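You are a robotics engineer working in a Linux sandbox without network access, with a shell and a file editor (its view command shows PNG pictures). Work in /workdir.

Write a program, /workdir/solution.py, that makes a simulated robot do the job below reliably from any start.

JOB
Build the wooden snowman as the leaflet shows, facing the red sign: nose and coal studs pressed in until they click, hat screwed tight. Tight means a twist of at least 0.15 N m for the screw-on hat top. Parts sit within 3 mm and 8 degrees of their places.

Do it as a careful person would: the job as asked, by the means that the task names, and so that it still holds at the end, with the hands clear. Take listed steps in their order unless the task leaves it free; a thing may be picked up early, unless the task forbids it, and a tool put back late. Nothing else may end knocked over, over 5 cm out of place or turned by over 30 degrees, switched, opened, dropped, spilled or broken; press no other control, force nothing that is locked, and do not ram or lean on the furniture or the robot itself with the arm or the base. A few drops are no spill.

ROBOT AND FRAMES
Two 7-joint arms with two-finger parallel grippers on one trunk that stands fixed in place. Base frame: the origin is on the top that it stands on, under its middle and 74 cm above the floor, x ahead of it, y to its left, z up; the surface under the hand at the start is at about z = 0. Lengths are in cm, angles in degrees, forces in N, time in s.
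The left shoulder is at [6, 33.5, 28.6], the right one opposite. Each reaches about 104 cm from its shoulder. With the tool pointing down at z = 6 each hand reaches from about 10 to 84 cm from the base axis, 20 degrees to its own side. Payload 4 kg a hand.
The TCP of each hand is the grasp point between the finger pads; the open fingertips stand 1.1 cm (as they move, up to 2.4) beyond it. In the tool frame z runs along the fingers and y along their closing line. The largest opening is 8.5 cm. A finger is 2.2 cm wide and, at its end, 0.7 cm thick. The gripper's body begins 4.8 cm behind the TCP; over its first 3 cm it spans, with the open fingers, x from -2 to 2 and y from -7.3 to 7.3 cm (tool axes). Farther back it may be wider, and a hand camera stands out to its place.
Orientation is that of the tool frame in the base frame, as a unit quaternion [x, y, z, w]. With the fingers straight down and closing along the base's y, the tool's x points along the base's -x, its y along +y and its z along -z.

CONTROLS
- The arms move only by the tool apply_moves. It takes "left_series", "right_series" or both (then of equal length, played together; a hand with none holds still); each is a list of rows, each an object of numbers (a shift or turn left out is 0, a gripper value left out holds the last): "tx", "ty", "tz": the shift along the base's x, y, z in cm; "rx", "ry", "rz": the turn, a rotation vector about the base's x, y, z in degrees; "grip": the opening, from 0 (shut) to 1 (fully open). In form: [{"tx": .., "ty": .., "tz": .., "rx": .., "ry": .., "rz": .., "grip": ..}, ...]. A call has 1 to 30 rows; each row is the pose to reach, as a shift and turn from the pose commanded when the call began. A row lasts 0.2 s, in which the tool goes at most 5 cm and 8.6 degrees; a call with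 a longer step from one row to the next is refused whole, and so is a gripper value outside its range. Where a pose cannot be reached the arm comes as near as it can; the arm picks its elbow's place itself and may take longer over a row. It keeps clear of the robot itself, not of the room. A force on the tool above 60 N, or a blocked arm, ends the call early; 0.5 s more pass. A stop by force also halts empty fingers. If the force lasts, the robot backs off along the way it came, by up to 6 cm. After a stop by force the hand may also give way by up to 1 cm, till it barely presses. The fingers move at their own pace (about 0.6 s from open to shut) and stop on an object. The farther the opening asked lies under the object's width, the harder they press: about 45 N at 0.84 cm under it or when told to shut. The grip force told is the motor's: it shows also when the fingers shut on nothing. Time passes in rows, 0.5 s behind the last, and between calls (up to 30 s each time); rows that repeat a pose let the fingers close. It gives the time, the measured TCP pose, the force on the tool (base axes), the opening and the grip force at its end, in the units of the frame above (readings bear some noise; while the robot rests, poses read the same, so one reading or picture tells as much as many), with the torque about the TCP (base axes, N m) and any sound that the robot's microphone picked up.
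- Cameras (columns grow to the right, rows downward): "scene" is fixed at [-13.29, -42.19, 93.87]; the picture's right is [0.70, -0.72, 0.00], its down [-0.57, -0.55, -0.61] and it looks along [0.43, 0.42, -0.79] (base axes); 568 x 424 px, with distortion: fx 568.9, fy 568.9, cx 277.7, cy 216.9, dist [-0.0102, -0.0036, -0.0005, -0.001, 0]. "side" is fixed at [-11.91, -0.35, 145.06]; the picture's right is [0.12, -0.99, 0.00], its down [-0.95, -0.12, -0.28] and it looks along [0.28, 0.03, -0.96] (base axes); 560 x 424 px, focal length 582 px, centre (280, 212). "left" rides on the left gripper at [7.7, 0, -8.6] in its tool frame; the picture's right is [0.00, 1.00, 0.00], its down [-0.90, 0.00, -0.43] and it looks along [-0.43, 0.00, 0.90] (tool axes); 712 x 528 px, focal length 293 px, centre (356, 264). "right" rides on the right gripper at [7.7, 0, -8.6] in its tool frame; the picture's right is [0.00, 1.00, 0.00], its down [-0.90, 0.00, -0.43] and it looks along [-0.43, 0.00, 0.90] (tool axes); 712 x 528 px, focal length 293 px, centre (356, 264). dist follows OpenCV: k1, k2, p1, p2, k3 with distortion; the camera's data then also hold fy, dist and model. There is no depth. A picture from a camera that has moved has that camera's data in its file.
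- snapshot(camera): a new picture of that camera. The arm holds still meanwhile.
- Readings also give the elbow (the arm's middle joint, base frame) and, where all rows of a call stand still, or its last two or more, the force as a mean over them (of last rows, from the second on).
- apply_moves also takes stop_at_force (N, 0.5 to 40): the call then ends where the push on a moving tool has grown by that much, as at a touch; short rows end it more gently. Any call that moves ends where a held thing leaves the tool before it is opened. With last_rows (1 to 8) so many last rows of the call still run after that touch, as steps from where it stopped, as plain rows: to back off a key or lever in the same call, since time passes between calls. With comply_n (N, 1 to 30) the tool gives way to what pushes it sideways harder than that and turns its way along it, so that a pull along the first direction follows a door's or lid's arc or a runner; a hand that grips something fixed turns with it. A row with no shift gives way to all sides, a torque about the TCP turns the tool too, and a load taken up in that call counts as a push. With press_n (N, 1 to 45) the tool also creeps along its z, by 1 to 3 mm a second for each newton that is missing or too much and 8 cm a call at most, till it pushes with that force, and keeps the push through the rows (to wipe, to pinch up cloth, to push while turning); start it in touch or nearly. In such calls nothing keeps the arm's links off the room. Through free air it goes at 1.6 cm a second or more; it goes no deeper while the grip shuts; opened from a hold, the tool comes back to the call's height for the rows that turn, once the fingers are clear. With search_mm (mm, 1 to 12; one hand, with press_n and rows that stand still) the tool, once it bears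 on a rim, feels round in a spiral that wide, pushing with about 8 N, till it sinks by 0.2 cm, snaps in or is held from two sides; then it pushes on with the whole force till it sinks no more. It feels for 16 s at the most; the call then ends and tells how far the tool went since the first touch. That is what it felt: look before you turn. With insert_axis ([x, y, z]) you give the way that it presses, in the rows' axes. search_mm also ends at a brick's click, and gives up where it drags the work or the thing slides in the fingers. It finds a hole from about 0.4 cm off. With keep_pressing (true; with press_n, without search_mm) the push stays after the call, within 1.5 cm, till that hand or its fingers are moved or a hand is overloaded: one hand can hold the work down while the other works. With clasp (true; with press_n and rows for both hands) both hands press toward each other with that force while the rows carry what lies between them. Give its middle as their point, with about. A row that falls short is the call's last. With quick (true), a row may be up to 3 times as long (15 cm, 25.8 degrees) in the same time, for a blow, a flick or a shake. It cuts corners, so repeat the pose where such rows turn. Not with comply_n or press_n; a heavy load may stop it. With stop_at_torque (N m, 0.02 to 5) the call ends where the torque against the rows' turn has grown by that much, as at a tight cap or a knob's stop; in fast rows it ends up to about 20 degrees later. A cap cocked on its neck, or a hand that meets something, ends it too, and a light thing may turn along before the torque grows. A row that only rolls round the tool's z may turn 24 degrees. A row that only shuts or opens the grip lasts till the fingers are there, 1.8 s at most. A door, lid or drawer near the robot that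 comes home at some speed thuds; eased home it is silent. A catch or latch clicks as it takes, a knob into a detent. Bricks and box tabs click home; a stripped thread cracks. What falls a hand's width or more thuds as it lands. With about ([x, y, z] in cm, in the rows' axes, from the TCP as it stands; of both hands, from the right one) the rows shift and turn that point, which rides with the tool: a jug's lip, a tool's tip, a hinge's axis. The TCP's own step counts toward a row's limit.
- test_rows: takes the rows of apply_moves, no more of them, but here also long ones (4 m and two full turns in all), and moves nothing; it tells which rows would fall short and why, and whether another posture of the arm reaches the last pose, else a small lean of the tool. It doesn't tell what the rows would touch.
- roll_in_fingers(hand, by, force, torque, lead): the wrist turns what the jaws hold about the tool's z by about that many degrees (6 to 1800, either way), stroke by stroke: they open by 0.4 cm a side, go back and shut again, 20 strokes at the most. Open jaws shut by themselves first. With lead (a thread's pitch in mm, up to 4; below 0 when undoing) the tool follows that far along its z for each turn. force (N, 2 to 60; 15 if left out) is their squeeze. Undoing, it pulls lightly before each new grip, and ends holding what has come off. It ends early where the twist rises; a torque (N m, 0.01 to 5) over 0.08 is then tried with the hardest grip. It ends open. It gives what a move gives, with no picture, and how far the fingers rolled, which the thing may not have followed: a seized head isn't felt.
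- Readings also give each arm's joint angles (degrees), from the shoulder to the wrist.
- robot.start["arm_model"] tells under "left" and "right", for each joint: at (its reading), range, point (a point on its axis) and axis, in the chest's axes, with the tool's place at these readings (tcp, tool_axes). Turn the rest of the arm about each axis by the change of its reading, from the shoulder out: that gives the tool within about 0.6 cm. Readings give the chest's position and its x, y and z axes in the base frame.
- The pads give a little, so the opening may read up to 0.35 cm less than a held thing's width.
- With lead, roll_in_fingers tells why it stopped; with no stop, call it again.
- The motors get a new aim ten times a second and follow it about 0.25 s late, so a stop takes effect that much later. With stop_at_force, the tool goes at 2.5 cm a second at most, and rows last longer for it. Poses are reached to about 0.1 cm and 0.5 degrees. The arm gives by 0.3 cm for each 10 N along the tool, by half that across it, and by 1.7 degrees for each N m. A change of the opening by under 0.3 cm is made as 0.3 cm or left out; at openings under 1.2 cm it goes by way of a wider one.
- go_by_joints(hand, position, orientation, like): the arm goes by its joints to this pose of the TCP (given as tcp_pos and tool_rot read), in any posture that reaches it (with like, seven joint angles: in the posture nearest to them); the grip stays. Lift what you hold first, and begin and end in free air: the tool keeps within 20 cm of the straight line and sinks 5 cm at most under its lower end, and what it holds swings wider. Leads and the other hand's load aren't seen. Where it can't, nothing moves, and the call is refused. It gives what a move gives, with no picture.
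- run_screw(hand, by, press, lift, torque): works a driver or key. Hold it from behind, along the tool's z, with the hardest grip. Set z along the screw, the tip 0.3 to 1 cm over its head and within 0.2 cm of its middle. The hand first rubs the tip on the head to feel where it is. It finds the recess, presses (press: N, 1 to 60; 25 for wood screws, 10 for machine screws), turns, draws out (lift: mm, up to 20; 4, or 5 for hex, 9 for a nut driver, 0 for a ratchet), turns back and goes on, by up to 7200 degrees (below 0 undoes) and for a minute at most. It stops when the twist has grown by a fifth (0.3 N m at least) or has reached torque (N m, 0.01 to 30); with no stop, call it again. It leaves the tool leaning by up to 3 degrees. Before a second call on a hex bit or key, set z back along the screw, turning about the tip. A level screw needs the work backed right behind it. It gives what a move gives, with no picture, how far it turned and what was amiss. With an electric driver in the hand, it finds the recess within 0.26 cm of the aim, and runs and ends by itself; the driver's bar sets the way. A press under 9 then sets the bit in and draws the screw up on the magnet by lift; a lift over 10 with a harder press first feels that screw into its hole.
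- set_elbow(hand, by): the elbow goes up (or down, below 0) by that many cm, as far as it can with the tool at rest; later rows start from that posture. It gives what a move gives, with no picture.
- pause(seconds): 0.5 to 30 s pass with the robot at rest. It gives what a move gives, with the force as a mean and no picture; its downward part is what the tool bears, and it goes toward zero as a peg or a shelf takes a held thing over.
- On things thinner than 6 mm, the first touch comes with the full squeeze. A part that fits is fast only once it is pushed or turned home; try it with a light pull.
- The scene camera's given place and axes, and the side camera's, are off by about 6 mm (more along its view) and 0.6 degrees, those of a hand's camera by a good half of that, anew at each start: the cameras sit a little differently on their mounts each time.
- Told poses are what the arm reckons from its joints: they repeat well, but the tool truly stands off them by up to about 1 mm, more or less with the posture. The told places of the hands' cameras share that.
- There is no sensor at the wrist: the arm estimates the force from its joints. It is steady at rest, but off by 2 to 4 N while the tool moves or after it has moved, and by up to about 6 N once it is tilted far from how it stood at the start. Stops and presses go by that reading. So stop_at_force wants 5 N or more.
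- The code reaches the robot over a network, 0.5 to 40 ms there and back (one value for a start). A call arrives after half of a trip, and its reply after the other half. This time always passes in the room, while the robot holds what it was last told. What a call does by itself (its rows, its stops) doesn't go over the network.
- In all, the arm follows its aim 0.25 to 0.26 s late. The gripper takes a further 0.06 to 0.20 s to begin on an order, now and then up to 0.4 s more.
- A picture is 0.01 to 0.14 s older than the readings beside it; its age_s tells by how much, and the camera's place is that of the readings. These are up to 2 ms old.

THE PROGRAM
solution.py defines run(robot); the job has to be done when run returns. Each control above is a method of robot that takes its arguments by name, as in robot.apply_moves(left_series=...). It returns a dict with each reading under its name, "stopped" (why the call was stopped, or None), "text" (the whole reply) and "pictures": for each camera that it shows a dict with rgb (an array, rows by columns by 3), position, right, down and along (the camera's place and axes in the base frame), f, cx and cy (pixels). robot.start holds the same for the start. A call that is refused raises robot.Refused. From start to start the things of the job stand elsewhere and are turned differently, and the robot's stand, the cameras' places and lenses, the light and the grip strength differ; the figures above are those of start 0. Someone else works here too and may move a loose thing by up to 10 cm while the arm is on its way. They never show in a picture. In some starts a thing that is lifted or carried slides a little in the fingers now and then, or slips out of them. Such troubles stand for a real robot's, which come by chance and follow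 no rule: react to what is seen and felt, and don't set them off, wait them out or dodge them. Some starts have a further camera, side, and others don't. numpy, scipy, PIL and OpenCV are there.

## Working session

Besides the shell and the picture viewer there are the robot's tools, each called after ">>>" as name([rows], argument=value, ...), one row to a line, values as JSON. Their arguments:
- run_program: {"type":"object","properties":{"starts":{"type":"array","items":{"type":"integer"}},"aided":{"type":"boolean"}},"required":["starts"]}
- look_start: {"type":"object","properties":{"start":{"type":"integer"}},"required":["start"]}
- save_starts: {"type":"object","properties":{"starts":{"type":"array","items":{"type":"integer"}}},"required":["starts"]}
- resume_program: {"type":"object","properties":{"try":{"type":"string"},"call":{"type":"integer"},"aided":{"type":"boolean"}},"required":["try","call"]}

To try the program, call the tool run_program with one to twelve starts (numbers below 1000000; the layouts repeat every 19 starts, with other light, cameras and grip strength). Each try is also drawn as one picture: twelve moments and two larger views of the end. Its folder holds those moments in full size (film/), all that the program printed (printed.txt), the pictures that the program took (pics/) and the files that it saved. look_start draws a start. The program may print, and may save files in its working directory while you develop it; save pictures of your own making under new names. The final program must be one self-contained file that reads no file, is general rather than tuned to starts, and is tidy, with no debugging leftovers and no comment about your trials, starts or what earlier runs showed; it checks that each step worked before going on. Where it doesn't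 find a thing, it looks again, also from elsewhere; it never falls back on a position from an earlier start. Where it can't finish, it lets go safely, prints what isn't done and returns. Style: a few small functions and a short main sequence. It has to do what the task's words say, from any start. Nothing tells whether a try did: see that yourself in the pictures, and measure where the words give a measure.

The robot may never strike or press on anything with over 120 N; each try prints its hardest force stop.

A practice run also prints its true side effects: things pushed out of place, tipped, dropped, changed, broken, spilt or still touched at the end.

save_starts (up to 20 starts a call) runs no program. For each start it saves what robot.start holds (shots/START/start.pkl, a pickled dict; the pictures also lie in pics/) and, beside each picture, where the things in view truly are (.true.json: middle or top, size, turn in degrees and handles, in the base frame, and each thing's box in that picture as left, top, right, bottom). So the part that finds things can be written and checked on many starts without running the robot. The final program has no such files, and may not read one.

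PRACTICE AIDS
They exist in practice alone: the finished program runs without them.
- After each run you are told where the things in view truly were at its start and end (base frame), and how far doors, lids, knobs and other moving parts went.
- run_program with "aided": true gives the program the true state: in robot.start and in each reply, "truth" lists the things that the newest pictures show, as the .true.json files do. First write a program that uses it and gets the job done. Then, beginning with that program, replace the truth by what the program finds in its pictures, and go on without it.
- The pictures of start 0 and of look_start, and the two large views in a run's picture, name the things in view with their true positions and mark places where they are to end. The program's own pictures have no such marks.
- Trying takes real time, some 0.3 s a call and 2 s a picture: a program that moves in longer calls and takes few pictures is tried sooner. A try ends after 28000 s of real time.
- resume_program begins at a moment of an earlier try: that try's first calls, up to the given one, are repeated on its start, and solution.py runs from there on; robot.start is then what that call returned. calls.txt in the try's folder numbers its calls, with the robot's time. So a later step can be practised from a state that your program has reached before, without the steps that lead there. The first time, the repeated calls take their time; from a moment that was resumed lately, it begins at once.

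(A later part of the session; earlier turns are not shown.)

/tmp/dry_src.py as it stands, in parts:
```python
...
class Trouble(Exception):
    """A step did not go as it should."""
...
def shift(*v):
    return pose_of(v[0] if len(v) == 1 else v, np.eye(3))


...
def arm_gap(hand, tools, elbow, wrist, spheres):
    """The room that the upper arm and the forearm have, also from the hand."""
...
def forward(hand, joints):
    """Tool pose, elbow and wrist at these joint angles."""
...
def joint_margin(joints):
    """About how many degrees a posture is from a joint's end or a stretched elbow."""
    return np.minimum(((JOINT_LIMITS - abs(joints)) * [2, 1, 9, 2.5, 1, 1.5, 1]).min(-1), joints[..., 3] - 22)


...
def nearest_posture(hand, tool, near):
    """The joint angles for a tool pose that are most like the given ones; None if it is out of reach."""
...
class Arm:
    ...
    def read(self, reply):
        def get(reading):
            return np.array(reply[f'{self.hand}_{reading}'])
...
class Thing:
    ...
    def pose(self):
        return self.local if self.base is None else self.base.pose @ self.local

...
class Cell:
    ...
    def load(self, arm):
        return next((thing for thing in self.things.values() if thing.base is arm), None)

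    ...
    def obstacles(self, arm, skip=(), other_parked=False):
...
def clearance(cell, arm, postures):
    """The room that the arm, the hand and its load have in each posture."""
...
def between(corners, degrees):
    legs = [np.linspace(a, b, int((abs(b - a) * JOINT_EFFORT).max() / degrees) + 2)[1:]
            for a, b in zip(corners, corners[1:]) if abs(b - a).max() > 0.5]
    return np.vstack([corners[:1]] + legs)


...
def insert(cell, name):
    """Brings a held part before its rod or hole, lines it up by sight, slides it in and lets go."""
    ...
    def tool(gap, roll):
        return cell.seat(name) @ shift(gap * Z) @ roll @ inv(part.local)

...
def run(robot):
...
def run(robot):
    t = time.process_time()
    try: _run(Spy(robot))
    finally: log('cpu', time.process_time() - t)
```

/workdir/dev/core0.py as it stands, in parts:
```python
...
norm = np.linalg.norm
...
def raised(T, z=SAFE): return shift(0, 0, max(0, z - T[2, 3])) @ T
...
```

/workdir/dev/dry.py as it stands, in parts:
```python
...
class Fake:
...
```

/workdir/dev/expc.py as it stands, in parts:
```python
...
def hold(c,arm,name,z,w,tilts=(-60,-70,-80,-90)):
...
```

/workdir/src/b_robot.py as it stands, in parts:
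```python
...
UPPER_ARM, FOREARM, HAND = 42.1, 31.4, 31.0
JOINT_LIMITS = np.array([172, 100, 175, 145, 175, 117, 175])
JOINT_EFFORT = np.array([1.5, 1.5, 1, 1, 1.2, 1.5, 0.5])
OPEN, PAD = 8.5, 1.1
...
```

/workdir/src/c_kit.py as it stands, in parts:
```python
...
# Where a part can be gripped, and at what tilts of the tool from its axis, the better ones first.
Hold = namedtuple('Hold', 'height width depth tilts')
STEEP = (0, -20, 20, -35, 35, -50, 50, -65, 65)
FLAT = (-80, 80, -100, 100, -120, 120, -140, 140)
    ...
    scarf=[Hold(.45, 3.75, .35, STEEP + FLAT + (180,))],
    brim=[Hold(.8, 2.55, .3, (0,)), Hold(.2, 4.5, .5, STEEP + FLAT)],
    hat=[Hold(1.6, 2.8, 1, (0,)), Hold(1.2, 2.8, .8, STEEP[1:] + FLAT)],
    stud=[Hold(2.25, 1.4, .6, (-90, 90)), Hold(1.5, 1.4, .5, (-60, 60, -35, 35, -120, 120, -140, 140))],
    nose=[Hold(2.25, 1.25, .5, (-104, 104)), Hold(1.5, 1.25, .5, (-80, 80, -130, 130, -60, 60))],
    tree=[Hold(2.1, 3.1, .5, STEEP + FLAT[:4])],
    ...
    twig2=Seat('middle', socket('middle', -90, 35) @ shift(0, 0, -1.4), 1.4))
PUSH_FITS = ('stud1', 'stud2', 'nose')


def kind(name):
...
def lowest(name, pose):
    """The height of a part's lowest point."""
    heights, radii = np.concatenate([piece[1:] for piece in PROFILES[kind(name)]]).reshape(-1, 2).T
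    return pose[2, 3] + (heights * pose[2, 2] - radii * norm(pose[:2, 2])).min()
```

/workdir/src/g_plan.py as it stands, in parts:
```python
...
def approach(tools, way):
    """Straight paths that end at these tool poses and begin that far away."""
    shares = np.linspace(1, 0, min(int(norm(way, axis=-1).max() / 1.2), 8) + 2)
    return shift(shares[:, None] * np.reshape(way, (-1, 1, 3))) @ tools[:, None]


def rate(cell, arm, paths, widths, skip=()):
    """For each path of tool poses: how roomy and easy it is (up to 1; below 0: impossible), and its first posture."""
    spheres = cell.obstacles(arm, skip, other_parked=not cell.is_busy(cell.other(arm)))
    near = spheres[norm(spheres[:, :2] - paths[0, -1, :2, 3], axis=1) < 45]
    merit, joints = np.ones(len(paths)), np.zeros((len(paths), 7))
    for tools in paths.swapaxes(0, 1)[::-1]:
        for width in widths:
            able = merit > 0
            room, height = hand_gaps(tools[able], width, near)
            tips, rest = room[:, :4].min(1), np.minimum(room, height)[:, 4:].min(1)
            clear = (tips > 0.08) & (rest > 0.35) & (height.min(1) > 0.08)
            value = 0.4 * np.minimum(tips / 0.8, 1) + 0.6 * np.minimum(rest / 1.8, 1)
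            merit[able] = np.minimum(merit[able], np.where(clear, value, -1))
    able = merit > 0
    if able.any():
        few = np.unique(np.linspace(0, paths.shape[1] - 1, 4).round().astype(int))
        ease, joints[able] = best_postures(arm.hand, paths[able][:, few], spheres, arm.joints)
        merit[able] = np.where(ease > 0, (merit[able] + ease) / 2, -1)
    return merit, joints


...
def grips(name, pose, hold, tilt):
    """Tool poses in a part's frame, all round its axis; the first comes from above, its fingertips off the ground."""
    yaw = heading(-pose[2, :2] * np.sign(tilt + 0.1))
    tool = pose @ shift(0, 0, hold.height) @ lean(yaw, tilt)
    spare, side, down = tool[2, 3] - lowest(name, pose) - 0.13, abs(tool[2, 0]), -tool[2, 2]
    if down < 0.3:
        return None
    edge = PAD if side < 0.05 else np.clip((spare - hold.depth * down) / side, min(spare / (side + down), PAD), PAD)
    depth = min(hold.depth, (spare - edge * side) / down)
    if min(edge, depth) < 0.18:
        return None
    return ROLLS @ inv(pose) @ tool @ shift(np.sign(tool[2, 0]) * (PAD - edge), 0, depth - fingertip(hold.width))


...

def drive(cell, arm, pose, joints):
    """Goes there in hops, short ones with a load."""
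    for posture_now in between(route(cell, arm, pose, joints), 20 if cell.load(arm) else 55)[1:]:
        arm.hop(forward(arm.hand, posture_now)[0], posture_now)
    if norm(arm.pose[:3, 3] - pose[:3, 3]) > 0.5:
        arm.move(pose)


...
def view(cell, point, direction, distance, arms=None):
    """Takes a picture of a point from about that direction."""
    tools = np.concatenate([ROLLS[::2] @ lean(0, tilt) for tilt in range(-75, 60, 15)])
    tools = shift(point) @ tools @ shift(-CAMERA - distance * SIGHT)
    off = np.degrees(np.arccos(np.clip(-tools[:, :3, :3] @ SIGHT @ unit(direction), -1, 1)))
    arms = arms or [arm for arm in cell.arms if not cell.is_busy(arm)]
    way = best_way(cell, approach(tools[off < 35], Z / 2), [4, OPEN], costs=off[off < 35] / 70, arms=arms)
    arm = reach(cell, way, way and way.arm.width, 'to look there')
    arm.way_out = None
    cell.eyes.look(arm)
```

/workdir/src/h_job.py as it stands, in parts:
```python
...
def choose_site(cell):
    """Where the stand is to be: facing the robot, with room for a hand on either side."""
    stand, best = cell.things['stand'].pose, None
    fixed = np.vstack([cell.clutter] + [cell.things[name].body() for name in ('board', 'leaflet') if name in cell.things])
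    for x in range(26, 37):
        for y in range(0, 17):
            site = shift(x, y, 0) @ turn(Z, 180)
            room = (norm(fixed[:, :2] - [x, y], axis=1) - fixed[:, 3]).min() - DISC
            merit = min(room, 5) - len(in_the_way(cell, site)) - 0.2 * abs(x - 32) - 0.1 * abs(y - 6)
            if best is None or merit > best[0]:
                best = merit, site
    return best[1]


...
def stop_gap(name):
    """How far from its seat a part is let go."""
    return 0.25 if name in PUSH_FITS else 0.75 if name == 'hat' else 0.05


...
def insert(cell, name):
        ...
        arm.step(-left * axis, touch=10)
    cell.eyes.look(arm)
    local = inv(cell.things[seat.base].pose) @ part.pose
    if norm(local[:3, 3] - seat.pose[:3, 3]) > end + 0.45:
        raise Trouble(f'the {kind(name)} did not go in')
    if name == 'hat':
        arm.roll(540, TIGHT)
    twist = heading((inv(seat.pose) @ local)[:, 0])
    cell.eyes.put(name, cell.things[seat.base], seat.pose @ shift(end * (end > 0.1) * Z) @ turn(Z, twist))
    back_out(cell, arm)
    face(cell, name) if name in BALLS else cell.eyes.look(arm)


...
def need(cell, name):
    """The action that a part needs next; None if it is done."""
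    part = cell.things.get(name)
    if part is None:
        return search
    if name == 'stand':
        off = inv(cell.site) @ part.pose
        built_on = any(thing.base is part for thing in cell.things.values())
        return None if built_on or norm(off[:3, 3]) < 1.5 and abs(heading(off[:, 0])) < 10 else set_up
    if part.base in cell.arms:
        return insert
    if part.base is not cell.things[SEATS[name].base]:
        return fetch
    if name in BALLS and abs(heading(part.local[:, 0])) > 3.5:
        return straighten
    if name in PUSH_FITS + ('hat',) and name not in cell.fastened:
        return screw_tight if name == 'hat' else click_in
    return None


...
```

```bash
cd /workdir/src; python - <<'E'
p='c_kit.py'; s=open(p).read()
s=s.replace("Hold(2.25, 1.4, .6,","Hold(2.3, 1.4, .6,").replace("Hold(2.25, 1.25, .5,","Hold(2.35, 1.25, .5,")
open(p,'w').write(s)
p='g_plan.py'; s=open(p).read()
s=s.replace("(rest > 0.35)","(rest > 0.25)")
open(p,'w').write(s)
p='h_job.py'; s=open(p).read()
s=s.replace("return 0.25 if name in PUSH_FITS else 0.75 if name == 'hat' else 0.05","return 0.25 if name in PUSH_FITS else dict(hat=0.75, tree=0.4).get(name, 0.05)")
s=s.replace("shift(end * (end > 0.1) * Z)","shift(end * (name in FASTENED) * Z)").replace("PUSH_FITS + ('hat',)","FASTENED")
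s=s.replace("""    for x in range(26, 37):
        for y in range(0, 17):""","""    for x in range(29, 38):
        for y in range(2, 25):""").replace("- 0.2 * abs(x - 32) - 0.1 * abs(y - 6)","- 0.3 * abs(x - 33) - 0.1 * abs(y - 13)")
open(p,'w').write(s)
p='c_kit.py'; s=open(p).read()
s=s.replace("PUSH_FITS = ('stud1', 'stud2', 'nose')\n","PUSH_FITS = ('stud1', 'stud2', 'nose')\nFASTENED = ('hat', *PUSH_FITS)\n")
open(p,'w').write(s)
E
cd ../dev; (python dry.py 0 1 2 3 4 5 6 7 8 9 > /tmp/a.txt 2>&1 & python dry.py 10 11 12 13 14 15 16 17 18 > /tmp/b.txt 2>&1; wait); cat /tmp/a.txt /tmp/b.txt | uniq -c
```

```text
      1 == layout 0
      1 stand: no free way for the right arm
      5 big: no free way for the right arm
      1 not done: big
      1    sim 189 cpu 19 aside ['nose', 'hat', 'big', 'stand'] unreach 0 pics 13
      1 == layout 1
      6 big: no free way for the right arm
      1 not done: big
      1    sim 78 cpu 18 aside ['stand'] unreach 0 pics 8
      1 == layout 2
      5 big: no free way for the right arm
      1 stud2: no free way for the left arm
      1 not done: stud2
      1    sim 571 cpu 28 aside ['stand'] unreach 0 pics 55
      1 == layout 3
      6 stud2: no free way for the right arm
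      1 FATAL no free way for the right arm
      1    sim 603 cpu 39 aside ['head', 'stand'] unreach 0 pics 57
      1 == layout 4
      6 big: no free way for the right arm
      1 not done: big
      1    sim 115 cpu 13 aside ['stud2', 'stand'] unreach 0 pics 10
      1 == layout 5
      1 stand: no free way for the right arm
      1 FATAL no free way for the right arm
      1    sim 63 cpu 1 aside ['tree'] unreach 0 pics 7
      1 == layout 6
      1 big: no free way for the right arm
      5 scarf: no free way for the right arm
      1 FATAL no free way for the right arm
      1    sim 299 cpu 32 aside ['stud1', 'stud2', 'tree', 'stand'] unreach 0 pics 25
      1 == layout 7
      1 big: no free way for the left arm
      5 stud2: no free way for the right arm
      1 not done: stud2
      1    sim 593 cpu 35 aside ['tree', 'scarf', 'stand'] unreach 0 pics 54
      1 == layout 8
      6 big: no free way for the left arm
      1 not done: big
      1    sim 126 cpu 18 aside ['head', 'stand'] unreach 0 pics 10
      1 == layout 9
      6 middle: there is no way to look there
      1 not done: middle
      1    sim 125 cpu 2 aside ['stand'] unreach 0 pics 14
      1 == layout 10
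      6 big: no free way for the right arm
      1 not done: big
      1    sim 82 cpu 18 aside ['stand'] unreach 0 pics 8
      1 == layout 11
      6 big: no free way for the right arm
      1 not done: big
      1    sim 114 cpu 15 aside ['brim', 'stand'] unreach 0 pics 10
      1 == layout 12
      6 hat: no free way for the right arm
      1 not done: hat
      1    sim 311 cpu 34 aside ['big', 'stand'] unreach 0 pics 39
      1 == layout 13
      1 big: no free way for the right arm
      5 stud2: no free way for the right arm
      1 FATAL no free way for the right arm
      1    sim 598 cpu 40 aside ['big', 'stand'] unreach 0 pics 58
      1 == layout 14
      1 scarf: no free way for the right arm
      5 brim: the brim cannot be gripped
      1 not done: brim
      1    sim 293 cpu 23 aside ['head', 'stand', 'brim', 'brim', 'brim', 'brim', 'brim'] unreach 0 pics 33
      1 == layout 15
      6 middle: no free way for the right arm
      1 not done: middle
      1    sim 119 cpu 14 aside ['stand'] unreach 0 pics 14
      1 == layout 16
      2 stud2: no free way for the right arm
      4 nose: no free way for the left arm
      1 FATAL no free way for the left arm
      1    sim 582 cpu 37 aside ['stand'] unreach 0 pics 62
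      1 == layout 17
      1 scarf: no free way for the right arm
      5 stud2: no free way for the left arm
      1 not done: stud2
      1    sim 623 cpu 26 aside ['tree', 'stand'] unreach 0 pics 57
      1 == layout 18
      6 stud1: the stud cannot be gripped
      1 not done: stud1
      1    sim 439 cpu 15 aside ['stand', 'stud1', 'stud1', 'stud1', 'stud1', 'stud1', 'stud1'] unreach 0 pics 43
```

```bash
cd /workdir/dev; cat > t.py <<'E'
import dry
from dry import *
_route=dry.route
def route(cell,arm,pose,joints):
    try: return _route(cell,arm,pose,joints)
    except Trouble:
        start=nearest_posture(arm.hand,arm.pose,arm.joints)
        print('FAIL',arm.hand,arm.pose[:3,3],arm.pose[:3,2],pose[:3,3],pose[:3,2],'\n',arm.joints,start,joints, 'load', cell.load(arm) and cell.load(arm).name)
        for height in (3,23,33):
            c=[start]+[nearest_posture(arm.hand,shift(0,0,max(height-e[2,3],0))@e,n) for e,n in((arm.pose,start),(pose,joints))]+[joints]
            if any(x is None for x in c): print('none'); continue
            P=between(c,3); room,pl=clearance(cell,arm,P); tools,e,w=forward(arm.hand,P)
            print(height,'room',room[::4].round(1),'\n  arm',arm_gap(arm.hand,tools,e,w,cell.obstacles(arm))[::4].round(1),'margin',joint_margin(P).min())
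        raise SystemExit
dry.route=route
dry.LOGFILE='/dev/null'
for l in (1,5,8,12,15):
    try: dry.run(Fake(l))
    except SystemExit: pass
E
python t.py
```

```text
FAIL right [27.48 13.   23.  ] [ 0.26 -0.   -0.97] [ 9.11 21.46  4.77] [ 0.75  0.43 -0.5 ] 
 [73.69 27.38 -0.   87.15 16.32 62.15 99.06] [73.69 27.38  0.   87.15 16.32 62.15 99.06] [ 145.6    71.16   47.31  103.1    40.39   24.68 -132.41] load None
3 room [ 3.   3.   3.   2.9  2.8 -1.2 -6.2 -3.4  0.8  1.9] 
  arm [10.8  7.4  4.6  2.9  2.7 -2.2 -7.2 -4.4 -0.2  3. ] margin 28.84183558653511
23 room [ 3.   3.   3.   3.   3.   1.7 -2.2 -5.9 -4.9 -1.8  1.1  2.   2.1] 
  arm [10.8  7.9  5.7  4.4  4.1  0.7 -3.2 -6.9 -5.9 -2.8  0.1  2.6  4.3] margin 28.84183558653511
33 room [ 3.   3.   3.   3.   3.   3.   3.   2.   0.7 -2.1 -5.4 -6.  -3.   0.2  0.9  1.2  2.3] 
  arm [10.8 10.4 10.3  8.1  5.4  3.7  3.   3.8  0.3 -3.1 -6.4 -7.  -4.  -0.7  1.9  3.9  4.7] margin 28.84183558653511
FAIL right [33.3   9.9   7.47] [-0.  0. -1.] [31.   33.    7.52] [-0.  0. -1.] 
 [ 57.53  41.72   0.    91.63  -0.    46.64 -61.03] [ 57.53  41.72   0.    91.63  -0.    46.64 -61.03] [ 69.25  69.82   0.    28.61  -0.    81.56 -69.25] load tree
3 room [3.  1.6 0.3 1.3 3.  3. ] 
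  arm [21.5 20.4 18.5 16.3 14.1 11.9] margin 6.614836746651978
none
none
FAIL left [28.48 22.   22.87] [ 0.26 -0.   -0.97] [ 8.44 18.25  4.77] [ 0.75  0.43 -0.5 ] 
 [ 37.27 -11.2   -0.   134.16  12.65  45.71 134.78] [ 37.27 -11.2   -0.   134.16  12.65  45.71 134.78] [ 150.5    63.04   33.08  123.58   -2.5    54.14 -145.74] load None
3 room [ 3.   3.   3.   3.   3.   3.   3.   3.   3.   1.6 -2.7 -7.  -5.  -0.9  2.5] 
  arm [ 7.8  9.4 11.4 13.5 14.2 14.3 13.9 10.   5.9  1.6 -2.7 -7.2 -5.  -0.9  3.2] margin 27.091041631669484
23 room [ 3.   3.   3.   3.   3.   3.   3.   3.   3.   3.   3.   2.1 -1.5 -4.9 -5.6 -2.4  0.9  2.5  3.   2.6] 
  arm [ 7.8  8.7  9.9 11.2 11.5 11.  10.5 10.   9.5  8.9  5.6  2.1 -1.5 -4.9 -5.6 -2.4  0.9  2.5  3.6  4.2] margin 18.372069536478023
33 room [ 3.   3.   3.   3.   3.   3.   3.   3.   3.   3.   3.   3.   3.   3.   3.   1.5 -2.1 -5.3 -4.9 -1.4  0.5  2.2  2.9  3.   3. ] 
  arm [ 7.8  9.1 10.2 10.9 11.5 12.4 12.1 11.4 10.7 10.1  9.4  8.8  8.2  7.7  5.1  1.5 -2.1 -5.3 -4.9 -1.4  0.5  2.2  3.4  4.1  4.3] margin 11.872184813431772
FAIL right [ 57.   -29.8    6.49] [ 0.  0. -1.] [33.    8.   23.79] [-0. -0. -1.] 
 [   3.59   42.89    0.     91.48   -0.     45.64 -128.59] [   3.59   42.89    0.     91.48   -0.     45.64 -128.59] [ 56.63  27.88   0.    82.66  -0.    69.45 -26.63] load hat
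3 room [ 1.8 -1.4 -1.6  1.5  3.   3.   2.8] 
  arm [ 8.7  9.1 12.3 16.3 20.9 24.8 24. ] margin 46.40967739786038
23 room [1.8 2.  2.3 3.  1.9 2.4 3.  3.  3.  3.  2.1] 
  arm [ 8.7 12.5 16.9 21.9 22.4 23.  24.3 25.7 25.2 24.3 23.2] margin 46.40967739786038
33 room [1.8 1.7 1.  2.4 3.  3.  3.  3.  3.  3.  3.  3.  3.  3.  2.1] 
  arm [ 8.7 12.1 16.3 21.  25.9 24.4 24.7 25.9 25.9 25.7 25.3 24.6 23.4 23.4 23.2] margin 43.270427672005326
FAIL right [28.58  3.   15.67] [ 0.5  -0.   -0.87] [ 8.46 16.68  4.32] [ 0.84  0.22 -0.5 ] 
 [ 78.88  23.98  -0.   117.44  46.56  42.51  64.89] [ 78.88  23.98   0.   117.44  46.56  42.51  64.89] [ 138.86   66.48   32.46   96.61   39.28   47.14 -138.36] load None
3 room [ 3.   3.   3.   3.   1.  -3.5 -6.1 -0.9  1.9] 
  arm [12.7 10.2  7.3  3.9 -0.  -4.5 -7.1 -1.9  3.2] margin 33.51790430055502
23 room [ 3.   3.   3.   3.   3.   3.   1.1 -3.1 -6.9 -2.3  2.   3.   3. ] 
  arm [12.7 13.7 13.  10.4  7.4  3.9  0.1 -4.1 -7.9 -3.3  1.   3.4  5.2] margin 33.51790430055502
33 room [ 3.   3.   3.   3.   3.   3.   3.   3.   3.  -0.6 -4.6 -5.3 -1.3  1.5  3.   3. ] 
  arm [12.7 13.9 14.9 15.8 14.4 11.9  9.   5.7  2.2 -1.6 -5.6 -6.3 -2.3  0.5  2.9  4.8] margin 33.51790430055502
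```

```bash
cd /workdir/src; python - <<'E'
p='c_kit.py'; s=open(p).read()
s=s.replace("Hold = namedtuple('Hold', 'height width depth tilts')","Hold = namedtuple('Hold', 'height width depth tilts ledge', defaults=[0])")
s=s.replace("brim=[Hold(.8, 2.55, .3, (0,)), Hold(.2, 4.5, .5, STEEP + FLAT)]","brim=[Hold(.85, 2.55, .35, STEEP, ledge=.37), Hold(.2, 4.5, .5, STEEP + FLAT)]")
open(p,'w').write(s)
p='b_robot.py'; s=open(p).read()
s=s.replace("JOINT_LIMITS = np.array([172,","JOINT_LIMITS = np.array([125,")
open(p,'w').write(s)
p='g_plan.py'; s=open(p).read()
s=s.replace("""    spare, side, down = tool[2, 3] - lowest(name, pose) - 0.13, abs(tool[2, 0]), -tool[2, 2]
""","""    spare, side, down = tool[2, 3] - lowest(name, pose) - hold.ledge - 0.13, abs(tool[2, 0]), -tool[2, 2]
""")
a=s.index("def route("); b=s.index("def drive(")
s=s[:a]+'''def raised(hand, pose, joints, height, back):
    """The posture with the tool drawn back and up to a height, as far as the arm gets."""
    for share in (1, 0.7, 0.4):
        above = shift(0, 0, share * max(height - pose[2, 3], 0)) @ pose @ shift(0, 0, -share * back)
        found = joints if np.allclose(above, pose) else nearest_posture(hand, above, joints)
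        if found is not None and joint_margin(found) > 0:
            return found
    return joints


def route(cell, arm, pose, joints):
    """Postures that lead to a pose clear of everything, by the lowest way that is found."""
    start = nearest_posture(arm.hand, arm.pose, arm.joints)
    start = arm.joints if start is None else start
    for attempt in range(200):
        height = 5 * (attempt % 8) + 3
        back = cell.chance.uniform(0, 10, 2) * (attempt > 30)
        corners = [start, raised(arm.hand, arm.pose, start, height, back[0]),
                   raised(arm.hand, pose, joints, height, back[1]), joints]
        if attempt >= 16:
            corners.insert(2, (corners[1] + corners[2]) / 2 + cell.chance.normal(0, min(attempt / 2, 35), 7))
        postures = between(corners, 2.5)
        room, places = clearance(cell, arm, postures)
        gone = np.r_[0, np.cumsum(norm(np.diff(places, axis=0), axis=1))]
        needed = np.minimum(room[0] + 0.1 * gone, room[-1] + 0.1 * (gone[-1] - gone)) - 0.15
        if (room > np.minimum(needed, 2 if attempt < 8 else 1)).all() and joint_margin(postures[1:]).min(initial=0) > -6:
            return corners
    raise Trouble(f'there is no free way for the {arm.hand} arm')


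'''+s[b:]
s=s.replace("approach(tools[off < 35], Z / 2), [4, OPEN], costs=off[off < 35] / 70","approach(tools[off < 50], Z / 2), [4, OPEN], costs=(off[off < 50] / 45) ** 2")
open(p,'w').write(s)
E
cd ../dev; cat > dryall.sh <<'E'
cd /workdir/dev; (python dry.py 0 1 2 3 4 5 6 7 8 9 > /tmp/a.txt 2>&1 & python dry.py 10 11 12 13 14 15 16 17 18 > /tmp/b.txt 2>&1; wait); cat /tmp/a.txt /tmp/b.txt | uniq -c
E
export OMP_NUM_THREADS=1; sh dryall.sh
```

```text
      1 == layout 0
      1 done
      1    sim 916 cpu 32 aside ['nose', 'hat', 'big', 'stand'] unreach 0 pics 90
      1 == layout 1
      6 nose: the nose cannot be gripped
      1 not done: nose
      1    sim 606 cpu 15 aside ['stand', 'nose', 'nose', 'nose', 'nose', 'nose', 'nose'] unreach 0 pics 57
      1 == layout 2
      1 nose: there is no free way for the left arm
      1 done
      1    sim 848 cpu 34 aside ['stand', 'nose'] unreach 0 pics 86
      1 == layout 3
      1 done
      1    sim 828 cpu 25 aside ['head', 'stand'] unreach 0 pics 86
      1 == layout 4
      1 twig1: there is no free way for the left arm
      1 done
      1    sim 859 cpu 33 aside ['stud2', 'stand'] unreach 0 pics 86
      1 == layout 5
      1 done
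      1    sim 829 cpu 26 aside ['tree', 'stand'] unreach 0 pics 86
      1 == layout 6
      1 done
      1    sim 958 cpu 33 aside ['stud1', 'stud2', 'tree', 'stand', 'stud2'] unreach 0 pics 92
      1 == layout 7
      1 done
      1    sim 787 cpu 25 aside ['tree', 'scarf', 'stand'] unreach 0 pics 88
      1 == layout 8
      1 done
      1    sim 860 cpu 26 aside ['head', 'stand', 'stud2'] unreach 0 pics 88
      1 == layout 9
      1 done
      1    sim 780 cpu 21 aside ['stand'] unreach 0 pics 84
      1 == layout 10
      1 done
      1    sim 777 cpu 29 aside ['stand'] unreach 0 pics 84
      1 == layout 11
      1 stud2: there is no free way for the right arm
      1 done
      1    sim 802 cpu 30 aside ['brim', 'stand'] unreach 0 pics 85
      1 == layout 12
      6 nose: there is no free way for the left arm
      1 not done: nose
      1    sim 634 cpu 56 aside ['big', 'stand'] unreach 0 pics 60
      1 == layout 13
      1 done
      1    sim 847 cpu 25 aside ['big', 'stand'] unreach 0 pics 86
      1 == layout 14
      6 stud2: the stud cannot be gripped
      1 not done: stud2
      1    sim 565 cpu 18 aside ['head', 'stand', 'stud2', 'stud2', 'stud2', 'stud2', 'stud2', 'stud2'] unreach 0 pics 52
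      1 == layout 15
      1 done
      1    sim 749 cpu 26 aside ['stand'] unreach 0 pics 84
      1 == layout 16
      1 nose: there is no free way for the left arm
      1 done
      1    sim 750 cpu 29 aside ['stand'] unreach 0 pics 84
      1 == layout 17
      1 done
      1    sim 866 cpu 26 aside ['tree', 'stand'] unreach 0 pics 86
      1 == layout 18
      6 stud1: the stud cannot be gripped
      1 not done: stud1
      1    sim 444 cpu 15 aside ['stand', 'stud1', 'stud1', 'stud1', 'stud1', 'stud1', 'stud1'] unreach 0 pics 43
```

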